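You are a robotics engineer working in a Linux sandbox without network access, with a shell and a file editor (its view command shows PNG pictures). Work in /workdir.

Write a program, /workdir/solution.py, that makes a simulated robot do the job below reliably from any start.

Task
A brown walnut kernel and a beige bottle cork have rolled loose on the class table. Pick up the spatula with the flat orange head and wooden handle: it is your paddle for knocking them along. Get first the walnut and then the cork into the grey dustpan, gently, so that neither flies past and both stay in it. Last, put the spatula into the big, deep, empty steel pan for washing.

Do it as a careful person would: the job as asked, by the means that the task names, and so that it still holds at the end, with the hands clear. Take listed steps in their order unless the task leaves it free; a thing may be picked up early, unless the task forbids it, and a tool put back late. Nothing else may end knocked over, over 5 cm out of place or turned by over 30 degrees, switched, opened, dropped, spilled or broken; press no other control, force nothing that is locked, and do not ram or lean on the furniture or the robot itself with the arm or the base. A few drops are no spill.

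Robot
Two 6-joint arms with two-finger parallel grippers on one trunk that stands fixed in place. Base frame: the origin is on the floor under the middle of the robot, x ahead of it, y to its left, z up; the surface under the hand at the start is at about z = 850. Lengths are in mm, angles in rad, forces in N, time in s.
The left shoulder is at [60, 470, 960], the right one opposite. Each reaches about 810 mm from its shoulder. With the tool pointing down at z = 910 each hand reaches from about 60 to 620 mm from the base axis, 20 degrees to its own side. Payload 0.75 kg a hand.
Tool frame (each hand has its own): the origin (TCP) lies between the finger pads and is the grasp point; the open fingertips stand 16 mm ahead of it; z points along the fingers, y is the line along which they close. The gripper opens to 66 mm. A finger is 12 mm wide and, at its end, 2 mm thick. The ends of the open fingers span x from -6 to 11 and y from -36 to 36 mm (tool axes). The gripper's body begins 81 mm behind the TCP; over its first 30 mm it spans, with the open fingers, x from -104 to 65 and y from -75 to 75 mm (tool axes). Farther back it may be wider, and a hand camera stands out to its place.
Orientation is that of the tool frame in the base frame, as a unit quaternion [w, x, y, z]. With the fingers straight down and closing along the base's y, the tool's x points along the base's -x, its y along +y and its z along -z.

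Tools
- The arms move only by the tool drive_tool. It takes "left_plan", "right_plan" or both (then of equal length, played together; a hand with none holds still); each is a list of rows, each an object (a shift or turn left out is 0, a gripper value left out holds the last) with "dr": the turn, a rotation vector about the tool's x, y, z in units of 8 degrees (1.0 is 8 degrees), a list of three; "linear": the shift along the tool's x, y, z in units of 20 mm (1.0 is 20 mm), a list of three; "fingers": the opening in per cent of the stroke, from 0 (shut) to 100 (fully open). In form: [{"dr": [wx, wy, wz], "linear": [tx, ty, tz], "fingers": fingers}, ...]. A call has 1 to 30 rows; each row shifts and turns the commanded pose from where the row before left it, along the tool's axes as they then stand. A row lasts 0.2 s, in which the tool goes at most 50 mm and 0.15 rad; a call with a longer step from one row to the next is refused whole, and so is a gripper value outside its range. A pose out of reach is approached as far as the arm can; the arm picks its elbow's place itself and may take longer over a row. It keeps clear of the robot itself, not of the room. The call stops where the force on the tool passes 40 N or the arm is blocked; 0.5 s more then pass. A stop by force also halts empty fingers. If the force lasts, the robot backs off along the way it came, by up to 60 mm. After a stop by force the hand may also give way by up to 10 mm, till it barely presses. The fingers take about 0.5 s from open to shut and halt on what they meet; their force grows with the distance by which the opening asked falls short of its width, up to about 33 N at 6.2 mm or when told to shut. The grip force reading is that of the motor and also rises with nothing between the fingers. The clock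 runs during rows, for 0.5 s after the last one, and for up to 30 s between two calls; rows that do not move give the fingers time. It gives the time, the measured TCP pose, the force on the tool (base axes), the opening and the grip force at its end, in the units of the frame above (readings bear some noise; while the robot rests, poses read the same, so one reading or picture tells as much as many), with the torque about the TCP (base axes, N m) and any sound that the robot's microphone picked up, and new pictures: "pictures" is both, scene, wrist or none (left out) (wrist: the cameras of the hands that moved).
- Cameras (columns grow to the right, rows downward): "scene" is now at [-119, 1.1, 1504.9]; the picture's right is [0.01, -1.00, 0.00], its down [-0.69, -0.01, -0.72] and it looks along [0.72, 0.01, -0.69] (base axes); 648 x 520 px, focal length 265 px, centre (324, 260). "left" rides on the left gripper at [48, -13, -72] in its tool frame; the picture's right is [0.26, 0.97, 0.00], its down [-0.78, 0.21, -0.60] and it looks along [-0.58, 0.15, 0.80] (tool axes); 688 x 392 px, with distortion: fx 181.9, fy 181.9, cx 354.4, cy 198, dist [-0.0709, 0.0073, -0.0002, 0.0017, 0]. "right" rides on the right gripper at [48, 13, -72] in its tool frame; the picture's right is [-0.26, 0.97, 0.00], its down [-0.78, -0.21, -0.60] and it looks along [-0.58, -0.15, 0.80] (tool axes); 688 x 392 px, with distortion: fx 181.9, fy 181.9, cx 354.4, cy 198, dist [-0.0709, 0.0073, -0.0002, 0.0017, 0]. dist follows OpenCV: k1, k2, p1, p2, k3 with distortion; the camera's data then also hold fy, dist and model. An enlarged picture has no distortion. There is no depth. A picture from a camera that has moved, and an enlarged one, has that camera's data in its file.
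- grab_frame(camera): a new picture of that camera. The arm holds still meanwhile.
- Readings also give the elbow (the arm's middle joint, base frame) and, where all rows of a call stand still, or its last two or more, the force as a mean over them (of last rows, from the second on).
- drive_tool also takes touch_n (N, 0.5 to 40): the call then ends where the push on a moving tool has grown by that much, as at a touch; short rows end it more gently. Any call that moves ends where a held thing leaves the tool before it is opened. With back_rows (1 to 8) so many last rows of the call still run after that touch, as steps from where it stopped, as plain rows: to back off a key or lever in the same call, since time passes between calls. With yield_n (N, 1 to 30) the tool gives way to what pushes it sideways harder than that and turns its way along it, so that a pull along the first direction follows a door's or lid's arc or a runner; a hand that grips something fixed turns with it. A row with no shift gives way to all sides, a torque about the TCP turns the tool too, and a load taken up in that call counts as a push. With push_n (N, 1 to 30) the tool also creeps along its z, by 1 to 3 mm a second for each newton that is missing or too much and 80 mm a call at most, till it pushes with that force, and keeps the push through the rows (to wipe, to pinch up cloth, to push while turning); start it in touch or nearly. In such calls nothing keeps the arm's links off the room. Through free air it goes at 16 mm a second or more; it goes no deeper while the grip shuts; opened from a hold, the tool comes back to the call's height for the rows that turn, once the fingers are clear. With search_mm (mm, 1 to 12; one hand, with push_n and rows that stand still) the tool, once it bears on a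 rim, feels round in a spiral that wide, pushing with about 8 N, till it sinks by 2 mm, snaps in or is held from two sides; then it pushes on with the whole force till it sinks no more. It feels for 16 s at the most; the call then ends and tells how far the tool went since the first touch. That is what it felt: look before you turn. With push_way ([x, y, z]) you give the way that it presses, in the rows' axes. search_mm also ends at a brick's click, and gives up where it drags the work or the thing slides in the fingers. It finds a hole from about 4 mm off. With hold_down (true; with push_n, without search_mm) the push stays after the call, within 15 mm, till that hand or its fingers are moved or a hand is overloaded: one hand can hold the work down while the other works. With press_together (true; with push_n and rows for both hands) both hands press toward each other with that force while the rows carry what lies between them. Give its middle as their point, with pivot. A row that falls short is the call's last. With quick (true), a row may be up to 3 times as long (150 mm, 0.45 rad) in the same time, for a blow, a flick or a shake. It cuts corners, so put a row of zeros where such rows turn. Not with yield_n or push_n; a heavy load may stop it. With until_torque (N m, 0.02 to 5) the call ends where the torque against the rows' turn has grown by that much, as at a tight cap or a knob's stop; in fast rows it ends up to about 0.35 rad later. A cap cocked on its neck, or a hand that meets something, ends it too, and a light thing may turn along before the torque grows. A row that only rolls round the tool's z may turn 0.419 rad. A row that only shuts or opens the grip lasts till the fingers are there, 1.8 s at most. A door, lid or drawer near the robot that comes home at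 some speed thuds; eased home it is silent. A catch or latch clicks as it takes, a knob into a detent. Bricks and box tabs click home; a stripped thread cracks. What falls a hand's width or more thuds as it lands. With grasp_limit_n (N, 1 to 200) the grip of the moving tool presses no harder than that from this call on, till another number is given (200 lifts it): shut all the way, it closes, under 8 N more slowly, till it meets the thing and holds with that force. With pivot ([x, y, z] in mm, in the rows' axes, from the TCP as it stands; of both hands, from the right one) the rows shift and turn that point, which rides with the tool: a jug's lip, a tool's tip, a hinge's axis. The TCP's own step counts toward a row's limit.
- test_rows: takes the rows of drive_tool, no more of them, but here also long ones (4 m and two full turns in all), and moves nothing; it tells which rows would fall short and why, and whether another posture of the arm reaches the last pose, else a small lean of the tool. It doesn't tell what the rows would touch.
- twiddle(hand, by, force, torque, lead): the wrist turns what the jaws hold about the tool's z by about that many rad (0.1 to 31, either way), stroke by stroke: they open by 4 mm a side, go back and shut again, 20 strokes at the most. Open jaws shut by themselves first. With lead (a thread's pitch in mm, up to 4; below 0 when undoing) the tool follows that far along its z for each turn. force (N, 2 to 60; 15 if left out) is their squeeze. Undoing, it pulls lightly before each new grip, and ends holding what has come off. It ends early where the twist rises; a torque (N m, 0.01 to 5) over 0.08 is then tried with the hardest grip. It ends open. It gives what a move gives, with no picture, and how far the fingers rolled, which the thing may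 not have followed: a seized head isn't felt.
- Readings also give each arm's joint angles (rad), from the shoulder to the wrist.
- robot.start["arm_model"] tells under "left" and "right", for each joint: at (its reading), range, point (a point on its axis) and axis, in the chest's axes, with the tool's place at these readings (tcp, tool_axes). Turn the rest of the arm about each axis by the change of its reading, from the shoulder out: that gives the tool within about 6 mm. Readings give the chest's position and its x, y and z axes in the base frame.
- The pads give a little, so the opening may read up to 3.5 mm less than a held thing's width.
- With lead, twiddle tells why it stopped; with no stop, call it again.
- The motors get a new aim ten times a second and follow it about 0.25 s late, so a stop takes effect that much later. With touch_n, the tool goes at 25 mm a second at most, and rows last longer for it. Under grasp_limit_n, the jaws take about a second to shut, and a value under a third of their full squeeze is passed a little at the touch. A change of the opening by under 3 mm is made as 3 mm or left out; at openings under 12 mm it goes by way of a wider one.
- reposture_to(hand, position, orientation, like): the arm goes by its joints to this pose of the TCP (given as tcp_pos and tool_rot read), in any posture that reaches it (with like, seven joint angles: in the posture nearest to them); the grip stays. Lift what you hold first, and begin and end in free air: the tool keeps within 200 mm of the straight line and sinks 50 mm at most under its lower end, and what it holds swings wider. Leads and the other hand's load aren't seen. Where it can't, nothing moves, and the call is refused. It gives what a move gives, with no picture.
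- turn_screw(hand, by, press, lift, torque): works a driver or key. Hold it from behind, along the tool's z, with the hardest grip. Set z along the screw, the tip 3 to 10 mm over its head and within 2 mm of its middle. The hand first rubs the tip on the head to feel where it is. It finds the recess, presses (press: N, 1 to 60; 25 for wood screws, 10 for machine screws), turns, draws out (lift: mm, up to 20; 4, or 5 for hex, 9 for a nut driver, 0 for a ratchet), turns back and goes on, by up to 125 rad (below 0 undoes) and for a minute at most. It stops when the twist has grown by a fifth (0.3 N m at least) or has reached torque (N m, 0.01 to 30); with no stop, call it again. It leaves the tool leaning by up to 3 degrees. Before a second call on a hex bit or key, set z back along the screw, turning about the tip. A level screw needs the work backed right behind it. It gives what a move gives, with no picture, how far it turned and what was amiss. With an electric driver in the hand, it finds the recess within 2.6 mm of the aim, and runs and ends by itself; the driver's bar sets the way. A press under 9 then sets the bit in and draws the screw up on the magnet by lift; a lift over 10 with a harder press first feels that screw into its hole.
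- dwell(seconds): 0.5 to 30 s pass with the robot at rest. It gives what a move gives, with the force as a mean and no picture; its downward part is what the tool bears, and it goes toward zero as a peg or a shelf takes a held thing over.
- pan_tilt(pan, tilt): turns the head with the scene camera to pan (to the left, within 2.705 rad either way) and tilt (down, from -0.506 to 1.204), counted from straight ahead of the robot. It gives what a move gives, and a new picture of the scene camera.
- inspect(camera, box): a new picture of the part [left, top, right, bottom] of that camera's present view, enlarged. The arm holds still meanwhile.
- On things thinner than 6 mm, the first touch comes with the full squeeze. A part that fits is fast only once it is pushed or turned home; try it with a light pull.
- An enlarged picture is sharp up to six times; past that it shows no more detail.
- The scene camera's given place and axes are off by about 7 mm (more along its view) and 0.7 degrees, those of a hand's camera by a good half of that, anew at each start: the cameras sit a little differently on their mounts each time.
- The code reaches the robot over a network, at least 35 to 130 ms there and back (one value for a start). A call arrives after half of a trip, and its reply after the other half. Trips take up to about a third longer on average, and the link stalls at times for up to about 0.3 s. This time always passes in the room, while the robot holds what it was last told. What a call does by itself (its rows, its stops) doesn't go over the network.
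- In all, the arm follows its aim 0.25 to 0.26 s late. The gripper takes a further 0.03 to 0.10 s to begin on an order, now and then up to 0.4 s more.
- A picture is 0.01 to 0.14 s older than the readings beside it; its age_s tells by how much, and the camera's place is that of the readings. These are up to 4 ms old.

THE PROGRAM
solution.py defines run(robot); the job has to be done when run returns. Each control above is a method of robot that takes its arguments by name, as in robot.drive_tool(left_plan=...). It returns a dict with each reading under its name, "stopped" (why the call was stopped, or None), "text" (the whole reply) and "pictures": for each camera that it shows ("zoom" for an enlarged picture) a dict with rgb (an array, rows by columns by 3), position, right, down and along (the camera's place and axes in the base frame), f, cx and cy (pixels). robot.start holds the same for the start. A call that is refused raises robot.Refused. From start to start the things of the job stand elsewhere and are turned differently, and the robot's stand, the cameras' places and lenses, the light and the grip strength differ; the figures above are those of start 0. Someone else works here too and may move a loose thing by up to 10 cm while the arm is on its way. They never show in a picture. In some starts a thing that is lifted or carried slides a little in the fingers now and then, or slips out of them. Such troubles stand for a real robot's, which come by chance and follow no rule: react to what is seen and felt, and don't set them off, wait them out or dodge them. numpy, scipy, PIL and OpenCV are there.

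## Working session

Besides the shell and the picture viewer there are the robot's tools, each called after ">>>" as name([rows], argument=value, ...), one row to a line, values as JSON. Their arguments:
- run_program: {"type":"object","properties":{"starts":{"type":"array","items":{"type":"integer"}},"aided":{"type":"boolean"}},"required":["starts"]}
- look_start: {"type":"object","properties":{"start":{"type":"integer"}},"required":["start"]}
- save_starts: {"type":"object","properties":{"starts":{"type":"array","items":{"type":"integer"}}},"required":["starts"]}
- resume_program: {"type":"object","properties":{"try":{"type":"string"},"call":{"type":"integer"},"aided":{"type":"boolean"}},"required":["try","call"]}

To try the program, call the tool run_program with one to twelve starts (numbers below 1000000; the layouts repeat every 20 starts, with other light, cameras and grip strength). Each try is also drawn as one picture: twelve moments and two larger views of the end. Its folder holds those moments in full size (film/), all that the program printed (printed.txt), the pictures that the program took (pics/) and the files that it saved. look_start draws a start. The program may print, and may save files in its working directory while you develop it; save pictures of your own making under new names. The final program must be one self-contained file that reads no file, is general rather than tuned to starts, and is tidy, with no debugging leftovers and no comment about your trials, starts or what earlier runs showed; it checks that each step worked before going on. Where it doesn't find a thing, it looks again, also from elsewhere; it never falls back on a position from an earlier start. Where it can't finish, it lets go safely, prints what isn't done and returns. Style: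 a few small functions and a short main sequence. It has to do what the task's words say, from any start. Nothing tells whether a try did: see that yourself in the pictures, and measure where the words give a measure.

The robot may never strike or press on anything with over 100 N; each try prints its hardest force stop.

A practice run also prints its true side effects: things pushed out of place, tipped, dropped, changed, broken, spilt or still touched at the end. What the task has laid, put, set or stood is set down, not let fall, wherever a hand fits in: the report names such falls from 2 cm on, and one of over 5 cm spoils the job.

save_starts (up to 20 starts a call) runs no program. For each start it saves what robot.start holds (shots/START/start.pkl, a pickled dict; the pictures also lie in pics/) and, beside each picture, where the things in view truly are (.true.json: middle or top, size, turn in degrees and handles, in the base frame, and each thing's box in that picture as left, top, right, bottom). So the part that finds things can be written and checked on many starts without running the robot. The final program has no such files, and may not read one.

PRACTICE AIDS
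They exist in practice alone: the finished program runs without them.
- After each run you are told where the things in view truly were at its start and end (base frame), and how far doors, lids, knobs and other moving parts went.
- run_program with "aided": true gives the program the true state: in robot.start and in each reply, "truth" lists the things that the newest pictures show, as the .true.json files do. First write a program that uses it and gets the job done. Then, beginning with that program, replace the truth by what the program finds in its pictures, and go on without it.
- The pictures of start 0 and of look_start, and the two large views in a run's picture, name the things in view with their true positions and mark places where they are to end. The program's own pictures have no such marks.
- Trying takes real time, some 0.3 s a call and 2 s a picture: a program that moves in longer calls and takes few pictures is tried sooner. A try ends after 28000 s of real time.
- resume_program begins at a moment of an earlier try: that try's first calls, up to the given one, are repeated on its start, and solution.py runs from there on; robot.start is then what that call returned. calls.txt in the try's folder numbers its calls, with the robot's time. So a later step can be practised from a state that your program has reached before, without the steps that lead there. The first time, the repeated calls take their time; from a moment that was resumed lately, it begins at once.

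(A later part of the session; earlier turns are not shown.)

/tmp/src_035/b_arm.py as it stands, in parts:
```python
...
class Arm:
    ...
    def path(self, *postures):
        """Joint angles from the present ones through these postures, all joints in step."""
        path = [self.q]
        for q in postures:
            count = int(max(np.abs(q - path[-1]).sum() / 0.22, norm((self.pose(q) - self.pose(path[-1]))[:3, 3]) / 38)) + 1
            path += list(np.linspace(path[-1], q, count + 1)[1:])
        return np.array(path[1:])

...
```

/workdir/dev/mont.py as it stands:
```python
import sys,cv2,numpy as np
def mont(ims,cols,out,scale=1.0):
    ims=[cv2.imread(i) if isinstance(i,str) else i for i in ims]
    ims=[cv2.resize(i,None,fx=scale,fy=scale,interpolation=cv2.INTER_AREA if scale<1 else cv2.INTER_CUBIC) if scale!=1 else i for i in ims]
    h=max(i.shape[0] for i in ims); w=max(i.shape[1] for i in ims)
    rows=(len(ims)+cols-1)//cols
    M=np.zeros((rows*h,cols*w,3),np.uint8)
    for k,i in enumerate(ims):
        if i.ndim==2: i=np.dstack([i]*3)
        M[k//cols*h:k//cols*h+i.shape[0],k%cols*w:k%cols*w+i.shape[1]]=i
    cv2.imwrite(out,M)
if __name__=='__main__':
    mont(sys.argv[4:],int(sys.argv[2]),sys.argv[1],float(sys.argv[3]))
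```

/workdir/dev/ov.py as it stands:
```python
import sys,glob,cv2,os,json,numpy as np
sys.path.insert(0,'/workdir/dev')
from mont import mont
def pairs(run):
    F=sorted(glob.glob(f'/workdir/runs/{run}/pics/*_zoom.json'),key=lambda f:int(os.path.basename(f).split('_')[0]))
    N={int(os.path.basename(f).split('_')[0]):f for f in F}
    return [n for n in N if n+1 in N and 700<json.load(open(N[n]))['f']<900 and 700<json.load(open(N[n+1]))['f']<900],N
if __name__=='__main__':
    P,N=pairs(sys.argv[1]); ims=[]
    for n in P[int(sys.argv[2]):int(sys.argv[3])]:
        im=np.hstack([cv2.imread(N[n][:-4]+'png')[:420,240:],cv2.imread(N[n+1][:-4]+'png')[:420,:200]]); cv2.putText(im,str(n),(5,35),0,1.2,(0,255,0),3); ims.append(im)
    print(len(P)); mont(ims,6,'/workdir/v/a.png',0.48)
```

>>> run_program(starts=[554,545,553,555,548,558,540,542])

```text
start 554: the program ran to its end; ended at 658 s after 400 calls; force stops 0; side effects: none; picture: runs/036_start554/film.png
truly, at the start (base frame, mm): dough spatula middle [401.0, -11.0, 856.0], turned 180.0 degrees; walnut kernel middle [513.0, 133.0, 856.0], turned 72.0 degrees; dustpan middle [587.0, 290.0, 883.0], turned 180.0 degrees; bottle cork middle [572.0, 26.0, 865.0], turned -91.0 degrees; deep steel pan middle [519.0, -313.0, 901.0], turned 178.0 degrees; baking mat middle [550.0, 53.0, 851.0], its own corners [[300.0, 398.0, 851.0], [300.0, -292.0, 851.0], [800.0, -292.0, 851.0], [800.0, 398.0, 851.0]], 100% lying open
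truly, at the end (base frame, mm): dough spatula middle [514.0, -312.0, 860.0], turned 28.0 degrees; walnut kernel middle [546.0, 205.0, 861.0], turned 131.0 degrees; dustpan middle [602.0, 299.0, 883.0], turned -174.0 degrees; bottle cork middle [544.0, 254.0, 867.0], turned -80.0 degrees; deep steel pan middle [519.0, -313.0, 901.0], turned 178.0 degrees; lidded tub lid middle [570.0, -700.0, 916.0], turned -180.0 degrees; lidded tub middle [570.0, -700.0, 884.0], turned -180.0 degrees; baking mat middle [555.0, -655.0, 851.0], its own corners [[305.0, -315.0, 851.0], [305.0, -995.0, 851.0], [805.0, -995.0, 851.0], [805.0, -315.0, 851.0]], 100% lying open; lidded tub lid middle [580.0, 780.0, 916.0], turned -177.0 degrees; lidded tub middle [580.0, 780.0, 884.0], turned -177.0 degrees; baking mat middle [565.0, 813.0, 851.0], its own corners [[318.0, 1170.0, 851.0], [312.0, 460.0, 851.0], [812.0, 456.0, 851.0], [818.0, 1166.0, 851.0]], 100% lying open

start 545: the program ran to its end; ended at 652 s after 393 calls; force stops 0; side effects: none; picture: runs/036_start545/film.png
truly, at the start (base frame, mm): dough spatula middle [406.0, -47.0, 856.0], turned 0.0 degrees; walnut kernel middle [417.0, 34.0, 855.0], turned 156.0 degrees; dustpan middle [607.0, 274.0, 883.0], turned -1.0 degrees; bottle cork middle [529.0, 40.0, 865.0], turned 131.0 degrees; deep steel pan middle [648.0, -331.0, 901.0], turned -167.0 degrees; baking mat middle [600.0, 53.0, 851.0], its own corners [[350.0, 398.0, 851.0], [350.0, -292.0, 851.0], [850.0, -292.0, 851.0], [850.0, 398.0, 851.0]], 100% lying open
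truly, at the end (base frame, mm): dough spatula middle [641.0, -330.0, 860.0], turned -17.0 degrees; walnut kernel middle [672.0, 186.0, 861.0], turned 67.0 degrees; dustpan middle [599.0, 269.0, 883.0], turned -1.0 degrees; bottle cork middle [660.0, 211.0, 867.0], turned 87.0 degrees; deep steel pan middle [648.0, -331.0, 901.0], turned -167.0 degrees; lidded tub lid middle [620.0, -700.0, 916.0], turned -180.0 degrees; lidded tub middle [620.0, -700.0, 884.0], turned -180.0 degrees; baking mat middle [605.0, -655.0, 851.0], its own corners [[355.0, -315.0, 851.0], [355.0, -995.0, 851.0], [855.0, -995.0, 851.0], [854.0, -315.0, 851.0]], 100% lying open; lidded tub lid middle [630.0, 780.0, 916.0], turned -177.0 degrees; lidded tub middle [630.0, 780.0, 884.0], turned -177.0 degrees; baking mat middle [615.0, 813.0, 851.0], its own corners [[369.0, 1170.0, 851.0], [362.0, 460.0, 851.0], [862.0, 455.0, 851.0], [869.0, 1165.0, 851.0]], 100% lying open

start 553: the program ran to its end; ended at 698 s after 407 calls; force stops 0; side effects: none; picture: runs/036_start553/film.png
truly, at the start (base frame, mm): dough spatula middle [300.0, -92.0, 856.0], turned 161.0 degrees; walnut kernel middle [352.0, 32.0, 855.0], turned -2.0 degrees; dustpan middle [492.0, 225.0, 883.0], turned 8.0 degrees; bottle cork middle [399.0, 22.0, 865.0], turned 64.0 degrees; deep steel pan middle [432.0, -359.0, 901.0], turned 147.0 degrees; baking mat middle [500.0, 3.0, 851.0], its own corners [[250.0, 348.0, 851.0], [250.0, -342.0, 851.0], [750.0, -342.0, 851.0], [750.0, 348.0, 851.0]], 100% lying open
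truly, at the end (base frame, mm): dough spatula middle [429.0, -362.0, 860.0], turned -2.0 degrees; walnut kernel middle [575.0, 151.0, 860.0], turned 66.0 degrees; dustpan middle [488.0, 222.0, 883.0], turned 8.0 degrees; bottle cork middle [555.0, 176.0, 867.0], turned -99.0 degrees; deep steel pan middle [432.0, -359.0, 901.0], turned 147.0 degrees; lidded tub lid middle [530.0, 730.0, 916.0], turned -177.0 degrees; lidded tub lid middle [520.0, -750.0, 916.0], turned -180.0 degrees; baking mat middle [505.0, -705.0, 851.0], its own corners [[255.0, -365.0, 851.0], [255.0, -1045.0, 851.0], [755.0, -1045.0, 851.0], [755.0, -365.0, 851.0]], 100% lying open; lidded tub middle [520.0, -750.0, 884.0], turned -180.0 degrees; lidded tub middle [530.0, 730.0, 884.0], turned -177.0 degrees; baking mat middle [515.0, 763.0, 851.0], its own corners [[269.0, 1120.0, 851.0], [262.0, 410.0, 851.0], [762.0, 406.0, 851.0], [769.0, 1115.0, 851.0]], 100% lying open; baking spit middle [805.0, 657.0, 882.0], turned -90.0 degrees

start 555: the program ran to its end; ended at 922 s after 537 calls; force stops 0; side effects: none; picture: runs/036_start555/film.png
truly, at the start (base frame, mm): dough spatula middle [483.0, -144.0, 856.0], turned -157.0 degrees; walnut kernel middle [447.0, 25.0, 855.0], turned 140.0 degrees; dustpan middle [574.0, 252.0, 883.0], turned 174.0 degrees; bottle cork middle [578.0, 17.0, 865.0], turned -60.0 degrees; deep steel pan middle [647.0, -416.0, 901.0], turned 83.0 degrees; baking mat middle [600.0, 3.0, 851.0], its own corners [[350.0, 348.0, 851.0], [350.0, -342.0, 851.0], [850.0, -342.0, 851.0], [850.0, 348.0, 851.0]], 100% lying open
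truly, at the end (base frame, mm): dough spatula middle [642.0, -419.0, 860.0], turned 52.0 degrees; dustpan middle [570.0, 245.0, 883.0], turned 173.0 degrees; bottle cork middle [500.0, 209.0, 867.0], turned 106.0 degrees; deep steel pan middle [647.0, -416.0, 901.0], turned 83.0 degrees; lidded tub lid middle [630.0, 730.0, 916.0], turned -177.0 degrees; lidded tub lid middle [620.0, -750.0, 916.0], turned -180.0 degrees; lidded tub middle [630.0, 730.0, 884.0], turned -177.0 degrees; baking mat middle [605.0, -705.0, 851.0], its own corners [[355.0, -365.0, 851.0], [355.0, -1045.0, 851.0], [855.0, -1045.0, 851.0], [855.0, -365.0, 851.0]], 100% lying open; lidded tub middle [620.0, -750.0, 884.0], turned -180.0 degrees; baking mat middle [615.0, 763.0, 851.0], its own corners [[369.0, 1120.0, 851.0], [362.0, 410.0, 851.0], [862.0, 405.0, 851.0], [869.0, 1115.0, 851.0]], 100% lying open

start 548: the program ran to its end; ended at 752 s after 468 calls; force stops 0; side effects: none; picture: runs/036_start548/film.png
truly, at the start (base frame, mm): dough spatula middle [484.0, -30.0, 856.0], turned 152.0 degrees; walnut kernel middle [567.0, 173.0, 856.0], turned -123.0 degrees; dustpan middle [533.0, 352.0, 883.0], turned -1.0 degrees; bottle cork middle [558.0, 80.0, 865.0], turned 28.0 degrees; deep steel pan middle [654.0, -313.0, 901.0], turned 177.0 degrees
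truly, at the end (base frame, mm): dough spatula middle [648.0, -318.0, 860.0], turned 28.0 degrees; walnut kernel middle [609.0, 256.0, 861.0], turned -19.0 degrees; dustpan middle [532.0, 351.0, 883.0], turned -2.0 degrees; bottle cork middle [558.0, 292.0, 866.0], turned 16.0 degrees; deep steel pan middle [654.0, -313.0, 901.0], turned 177.0 degrees; lidded tub lid middle [670.0, -650.0, 916.0], turned -180.0 degrees; lidded tub middle [670.0, -650.0, 884.0], turned -180.0 degrees; baking mat middle [655.0, -605.0, 851.0], its own corners [[405.0, -265.0, 851.0], [405.0, -945.0, 851.0], [905.0, -945.0, 851.0], [905.0, -265.0, 851.0]], 100% lying open; lidded tub lid middle [680.0, 830.0, 916.0], turned -177.0 degrees

start 558: the program ran to its end; ended at 646 s after 377 calls; force stops 0; side effects: none; picture: runs/036_start558/film.png
truly, at the start (base frame, mm): dough spatula middle [332.0, -56.0, 856.0], turned 3.0 degrees; walnut kernel middle [400.0, 21.0, 856.0], turned 56.0 degrees; dustpan middle [453.0, 236.0, 883.0], turned -179.0 degrees; bottle cork middle [309.0, 28.0, 865.0], turned 97.0 degrees; deep steel pan middle [590.0, -210.0, 901.0], turned -95.0 degrees; baking mat middle [500.0, 3.0, 851.0], its own corners [[251.0, 348.0, 851.0], [250.0, -341.0, 851.0], [750.0, -342.0, 851.0], [750.0, 348.0, 851.0]], 100% lying open
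truly, at the end (base frame, mm): dough spatula middle [588.0, -212.0, 860.0], turned 54.0 degrees; walnut kernel middle [386.0, 171.0, 861.0], turned -39.0 degrees; dustpan middle [454.0, 234.0, 883.0], turned -180.0 degrees; bottle cork middle [392.0, 130.0, 867.0], turned -58.0 degrees; deep steel pan middle [590.0, -210.0, 901.0], turned -95.0 degrees; lidded tub lid middle [530.0, 730.0, 916.0], turned -177.0 degrees; lidded tub lid middle [520.0, -750.0, 916.0], turned -180.0 degrees; lidded tub middle [530.0, 730.0, 884.0], turned -177.0 degrees; baking mat middle [505.0, -705.0, 851.0], its own corners [[255.0, -365.0, 851.0], [255.0, -1045.0, 851.0], [755.0, -1045.0, 851.0], [755.0, -365.0, 851.0]], 100% lying open; lidded tub middle [520.0, -750.0, 884.0], turned -180.0 degrees; baking mat middle [515.0, 763.0, 851.0], its own corners [[268.0, 1120.0, 851.0], [262.0, 410.0, 851.0], [762.0, 406.0, 851.0], [768.0, 1116.0, 851.0]], 100% lying open; baking spit middle [805.0, 658.0, 882.0], turned -90.0 degrees

start 540: the program ran to its end; ended at 677 s after 413 calls; force stops 0; side effects: none; picture: runs/036_start540/film.png
truly, at the start (base frame, mm): dough spatula middle [432.0, -61.0, 856.0], turned -69.0 degrees; walnut kernel middle [494.0, 128.0, 855.0], turned 57.0 degrees; dustpan middle [587.0, 290.0, 883.0], turned 180.0 degrees; bottle cork middle [557.0, -48.0, 865.0], turned 115.0 degrees; deep steel pan middle [503.0, -310.0, 901.0], turned 5.0 degrees; baking mat middle [550.0, 53.0, 851.0], its own corners [[301.0, 398.0, 851.0], [300.0, -292.0, 851.0], [799.0, -292.0, 851.0], [800.0, 397.0, 851.0]], 100% lying open
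truly, at the end (base frame, mm): dough spatula middle [509.0, -314.0, 860.0], turned 154.0 degrees; walnut kernel middle [533.0, 227.0, 861.0], turned 118.0 degrees; dustpan middle [603.0, 300.0, 883.0], turned -178.0 degrees; bottle cork middle [537.0, 253.0, 867.0], turned 57.0 degrees; deep steel pan middle [503.0, -310.0, 901.0], turned 5.0 degrees; lidded tub lid middle [570.0, -700.0, 916.0], turned -180.0 degrees; lidded tub middle [570.0, -700.0, 884.0], turned -180.0 degrees; baking mat middle [555.0, -655.0, 851.0], its own corners [[305.0, -315.0, 851.0], [305.0, -995.0, 851.0], [805.0, -995.0, 851.0], [805.0, -315.0, 851.0]], 100% lying open; lidded tub lid middle [580.0, 780.0, 916.0], turned -177.0 degrees; lidded tub middle [580.0, 780.0, 884.0], turned -177.0 degrees; baking mat middle [565.0, 813.0, 851.0], its own corners [[319.0, 1170.0, 851.0], [312.0, 460.0, 851.0], [812.0, 456.0, 851.0], [819.0, 1165.0, 851.0]], 100% lying open

start 542: the program ran to its end; ended at 562 s after 348 calls; force stops 0; side effects: none; picture: runs/036_start542/film.png
truly, at the start (base frame, mm): dough spatula middle [298.0, -167.0, 856.0], turned 93.0 degrees; walnut kernel middle [412.0, 136.0, 855.0], turned -169.0 degrees; dustpan middle [538.0, 290.0, 883.0], turned 180.0 degrees; bottle cork middle [482.0, 121.0, 865.0], turned -91.0 degrees; deep steel pan middle [565.0, -310.0, 901.0], turned -79.0 degrees; baking mat middle [500.0, 53.0, 851.0], its own corners [[250.0, 398.0, 851.0], [250.0, -292.0, 851.0], [749.0, -290.0, 851.0], [750.0, 398.0, 851.0]], 100% lying open
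truly, at the end (base frame, mm): dough spatula middle [560.0, -308.0, 860.0], turned -47.0 degrees; walnut kernel middle [478.0, 206.0, 860.0], turned -129.0 degrees; dustpan middle [547.0, 291.0, 883.0], turned -177.0 degrees; bottle cork middle [489.0, 256.0, 867.0], turned -85.0 degrees; deep steel pan middle [565.0, -309.0, 901.0], turned -79.0 degrees; lidded tub lid middle [520.0, -700.0, 916.0], turned -180.0 degrees; lidded tub middle [520.0, -700.0, 884.0], turned -180.0 degrees; baking mat middle [505.0, -655.0, 851.0], its own corners [[255.0, -315.0, 851.0], [255.0, -995.0, 851.0], [755.0, -995.0, 851.0], [755.0, -315.0, 851.0]], 100% lying open; lidded tub lid middle [530.0, 780.0, 916.0], turned -177.0 degrees; lidded tub middle [530.0, 780.0, 884.0], turned -177.0 degrees; baking mat middle [515.0, 813.0, 851.0], its own corners [[269.0, 1170.0, 851.0], [262.0, 460.0, 851.0], [762.0, 456.0, 851.0], [769.0, 1165.0, 851.0]], 100% lying open
```

```bash
cd /workdir && cat > dev/ends.py <<'E'
import sys,cv2,glob,os,numpy as np
sys.path.insert(0,'/workdir/dev')
from ov import pairs,mont
ims=[]
for d in sorted(glob.glob('/workdir/runs/'+sys.argv[1]+'_*')):
    P,N=pairs(os.path.basename(d)); n=P[-1]
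    im=np.hstack([cv2.imread(N[n][:-4]+'png')[20:400,150:],cv2.imread(N[n+1][:-4]+'png')[20:400,110:]]); cv2.putText(im,d[-3:],(5,35),0,1.2,(0,255,0),3); ims.append(im)
mont(ims,2,'/workdir/v/a.png',0.8)
E
python3 dev/ends.py 036; for d in runs/036_*; do echo -n "${d:14}: "; grep reposture $d/calls.txt | awk 'NR>4{printf "%s(%s) ",$1,$2}'; cat $d/printed.txt | head -3 | cut -c1-100; echo; done
```

```text
540: 
542: 
545: 
548: 
553: 
554: 
555: 451(763.1) 
558: 194(355.4) 
```

View /workdir/v/a.png

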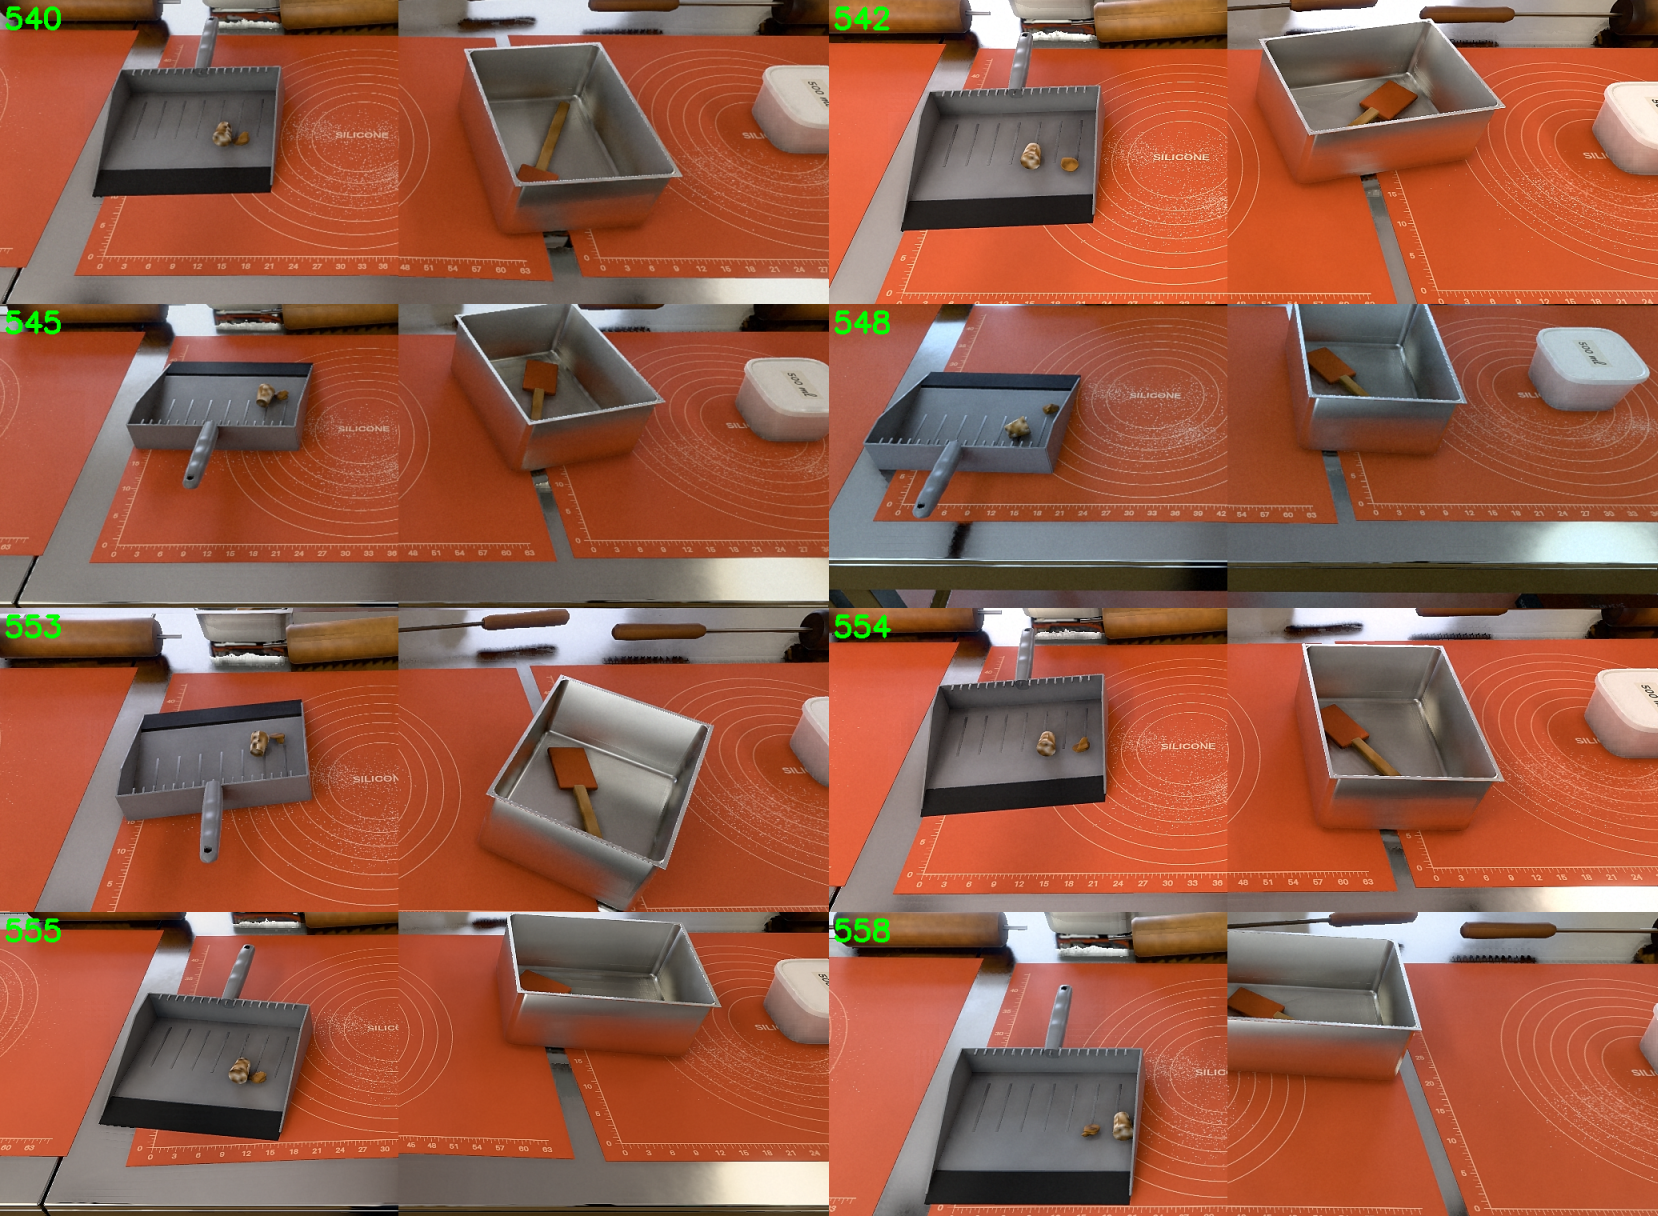

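>>> run_program(starts=[556,550])

```text
start 556: the program ran to its end; ended at 524 s after 324 calls; force stops 0; side effects: none; picture: runs/037_start556/film.png
truly, at the start (base frame, mm): dough spatula middle [314.0, -100.0, 856.0], turned -80.0 degrees; walnut kernel middle [311.0, 60.0, 855.0], turned -115.0 degrees; dustpan middle [533.0, 252.0, 883.0], turned 171.0 degrees; bottle cork middle [551.0, 38.0, 866.0], turned -39.0 degrees; deep steel pan middle [492.0, -340.0, 901.0], turned -92.0 degrees; baking mat middle [500.0, 3.0, 851.0], its own corners [[251.0, 346.0, 851.0], [250.0, -342.0, 851.0], [750.0, -342.0, 851.0], [750.0, 348.0, 851.0]], 100% lying open
truly, at the end (base frame, mm): dough spatula middle [486.0, -336.0, 860.0], turned -61.0 degrees; dustpan middle [531.0, 243.0, 883.0], turned 165.0 degrees; bottle cork middle [464.0, 228.0, 867.0], turned 115.0 degrees; deep steel pan middle [492.0, -340.0, 901.0], turned -92.0 degrees; lidded tub lid middle [530.0, 730.0, 916.0], turned -177.0 degrees; lidded tub lid middle [520.0, -750.0, 916.0], turned -180.0 degrees; baking mat middle [505.0, -705.0, 851.0], its own corners [[255.0, -365.0, 851.0], [255.0, -1045.0, 851.0], [755.0, -1045.0, 851.0], [755.0, -365.0, 851.0]], 100% lying open; lidded tub middle [520.0, -750.0, 884.0], turned -180.0 degrees; lidded tub middle [530.0, 730.0, 884.0], turned -177.0 degrees; baking mat middle [515.0, 763.0, 851.0], its own corners [[269.0, 1120.0, 851.0], [262.0, 410.0, 851.0], [762.0, 406.0, 851.0], [769.0, 1115.0, 851.0]], 100% lying open

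start 550: the program ran to its end; ended at 474 s after 277 calls; force stops 0; side effects: none; picture: runs/037_start550/film.png
truly, at the start (base frame, mm): dough spatula middle [326.0, -155.0, 856.0], turned -82.0 degrees; walnut kernel middle [305.0, 69.0, 856.0], turned -149.0 degrees; dustpan middle [582.0, 193.0, 883.0], turned -173.0 degrees; bottle cork middle [559.0, -27.0, 865.0], turned 60.0 degrees; deep steel pan middle [596.0, -445.0, 901.0], turned -70.0 degrees; baking mat middle [550.0, -47.0, 851.0], its own corners [[300.0, 298.0, 851.0], [300.0, -392.0, 851.0], [800.0, -392.0, 851.0], [800.0, 298.0, 851.0]], 100% lying open
truly, at the end (base frame, mm): dough spatula middle [588.0, -446.0, 860.0], turned -39.0 degrees; walnut kernel middle [533.0, 118.0, 860.0], turned -123.0 degrees; dustpan middle [594.0, 194.0, 883.0], turned -171.0 degrees; bottle cork middle [528.0, 168.0, 867.0], turned 138.0 degrees; deep steel pan middle [596.0, -445.0, 901.0], turned -70.0 degrees; lidded tub lid middle [580.0, 680.0, 916.0], turned -177.0 degrees; lidded tub middle [580.0, 680.0, 884.0], turned -177.0 degrees; lidded tub lid middle [570.0, -800.0, 916.0], turned -180.0 degrees; baking mat middle [565.0, 713.0, 851.0], its own corners [[318.0, 1070.0, 851.0], [312.0, 360.0, 851.0], [812.0, 356.0, 851.0], [818.0, 1066.0, 851.0]], 100% lying open; baking mat middle [555.0, -755.0, 851.0], its own corners [[305.0, -415.0, 851.0], [305.0, -1095.0, 851.0], [805.0, -1095.0, 851.0], [805.0, -415.0, 851.0]], 100% lying open; lidded tub middle [570.0, -800.0, 884.0], turned -180.0 degrees
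```

```bash
cd /workdir && python3 dev/ends.py 037; for d in runs/037_*; do echo -n "${d:14}: "; grep reposture $d/calls.txt | awk 'NR>4{printf "%s(%s) ",$1,$2}'; cat $d/printed.txt | head -3; echo; done; cmp solution.py /tmp/final_v3.py && cmp solution.py runs/037_start550/solution.py && echo same; grep -nE "DEBUG|KEEP|open\(|truth|pickle" solution.py
python3 - <<'E'
import sys,cv2,glob,os,numpy as np
sys.path.insert(0,'/workdir/dev')
from ov import pairs,mont
ims=[cv2.imread('/workdir/v/a.png')]
row=[]
for run,call in (('036_start555',451),('036_start558',194)):
    P,N=pairs(run); 
    calls=[l.split() for l in open(f'/workdir/runs/{run}/calls.txt')]
    k=sum(1 for i in range(len(calls)-1) if calls[i][3]=='inspect' and calls[i+1][3]=='inspect' and int(calls[i][0])<call)
    print(run,[ (c[0],c[1],c[3][:5]) for c in calls[call-6:call+2]],k,len(P))
    for n in P[k-1:k+1]:
        im=np.hstack([cv2.imread(N[n][:-4]+'png')[20:440,150:],cv2.imread(N[n+1][:-4]+'png')[20:440,20:558]]); cv2.putText(im,f'{run[-3:]} {n}',(5,35),0,1.2,(0,255,0),3); row.append(im)
mont(row,2,'/workdir/v/b.png',0.8)
a,b=ims[0],cv2.imread('/workdir/v/b.png'); w=min(a.shape[1],b.shape[1]); cv2.imwrite('/workdir/v/c.png',np.vstack([a[:,:w],b[:,:w]]))
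E
```

```text
550: 
556: 
same
036_start555 [('446', '756.1', 'drive'), ('447', '756.9', 'drive'), ('448', '758.0', 'drive'), ('449', '759.6', 'drive'), ('450', '762.4', 'drive'), ('451', '763.1', 'repos'), ('452', '767.1', 'drive'), ('453', '767.2', 'inspe')] 19 25
036_start558 [('189', '349.3', 'drive'), ('190', '350.5', 'drive'), ('191', '351.5', 'drive'), ('192', '352.5', 'drive'), ('193', '354.6', 'drive'), ('194', '355.4', 'repos'), ('195', '361.3', 'drive'), ('196', '361.4', 'inspe')] 9 18
```

View /workdir/v/c.png

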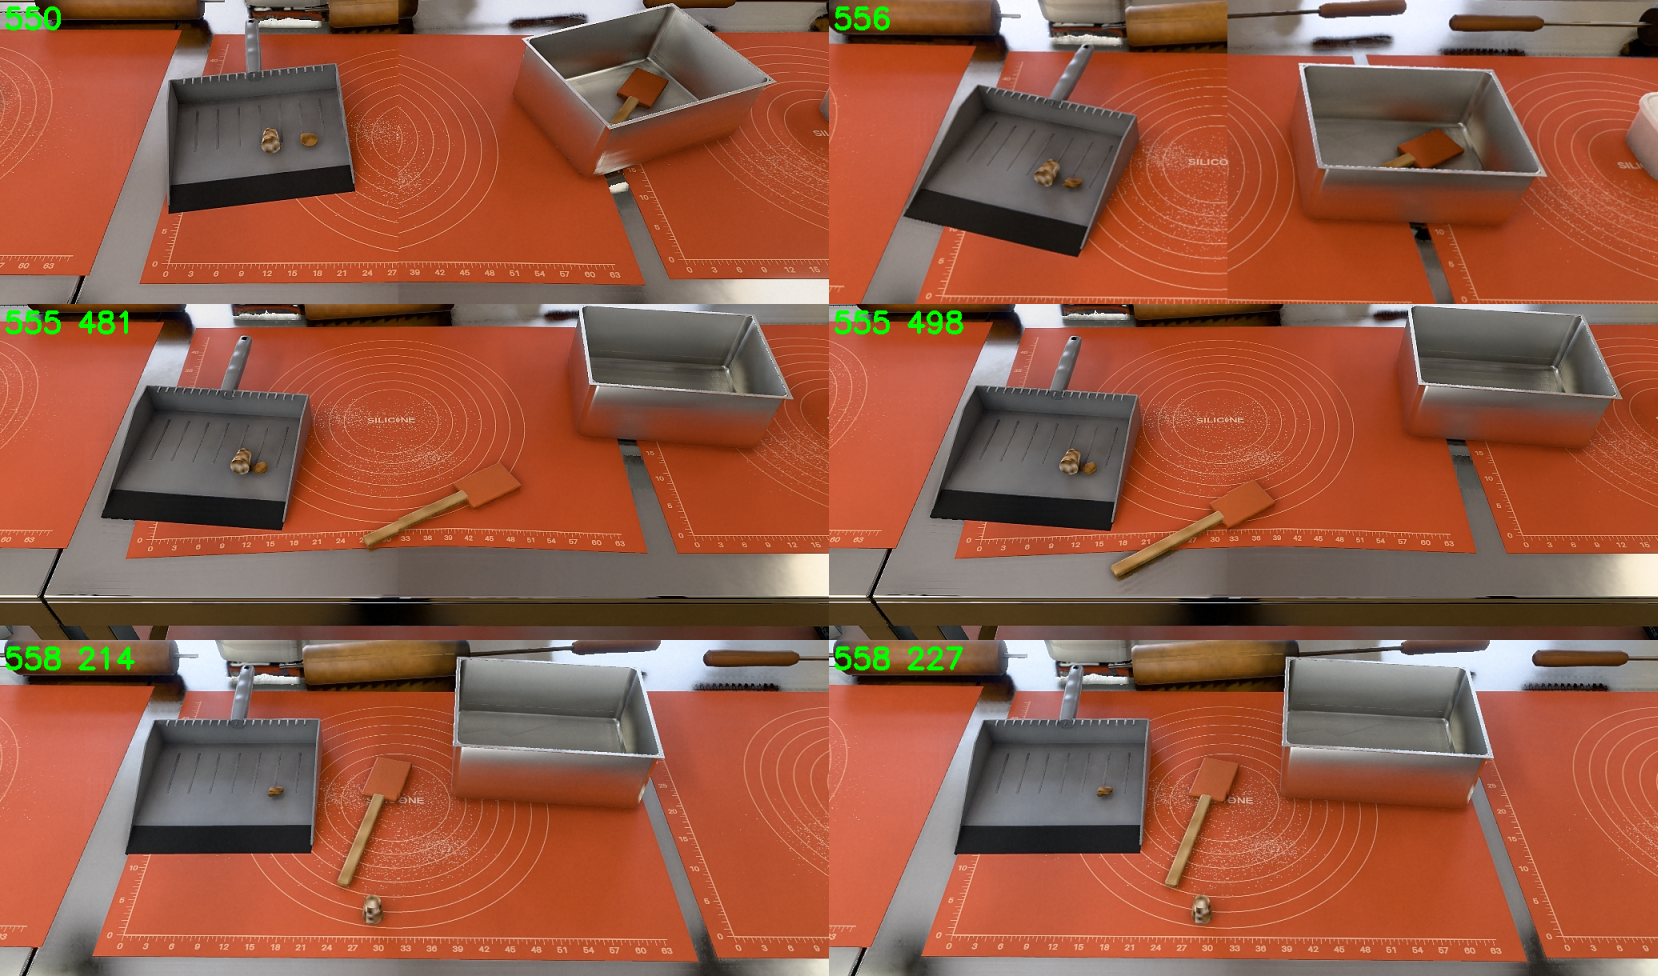

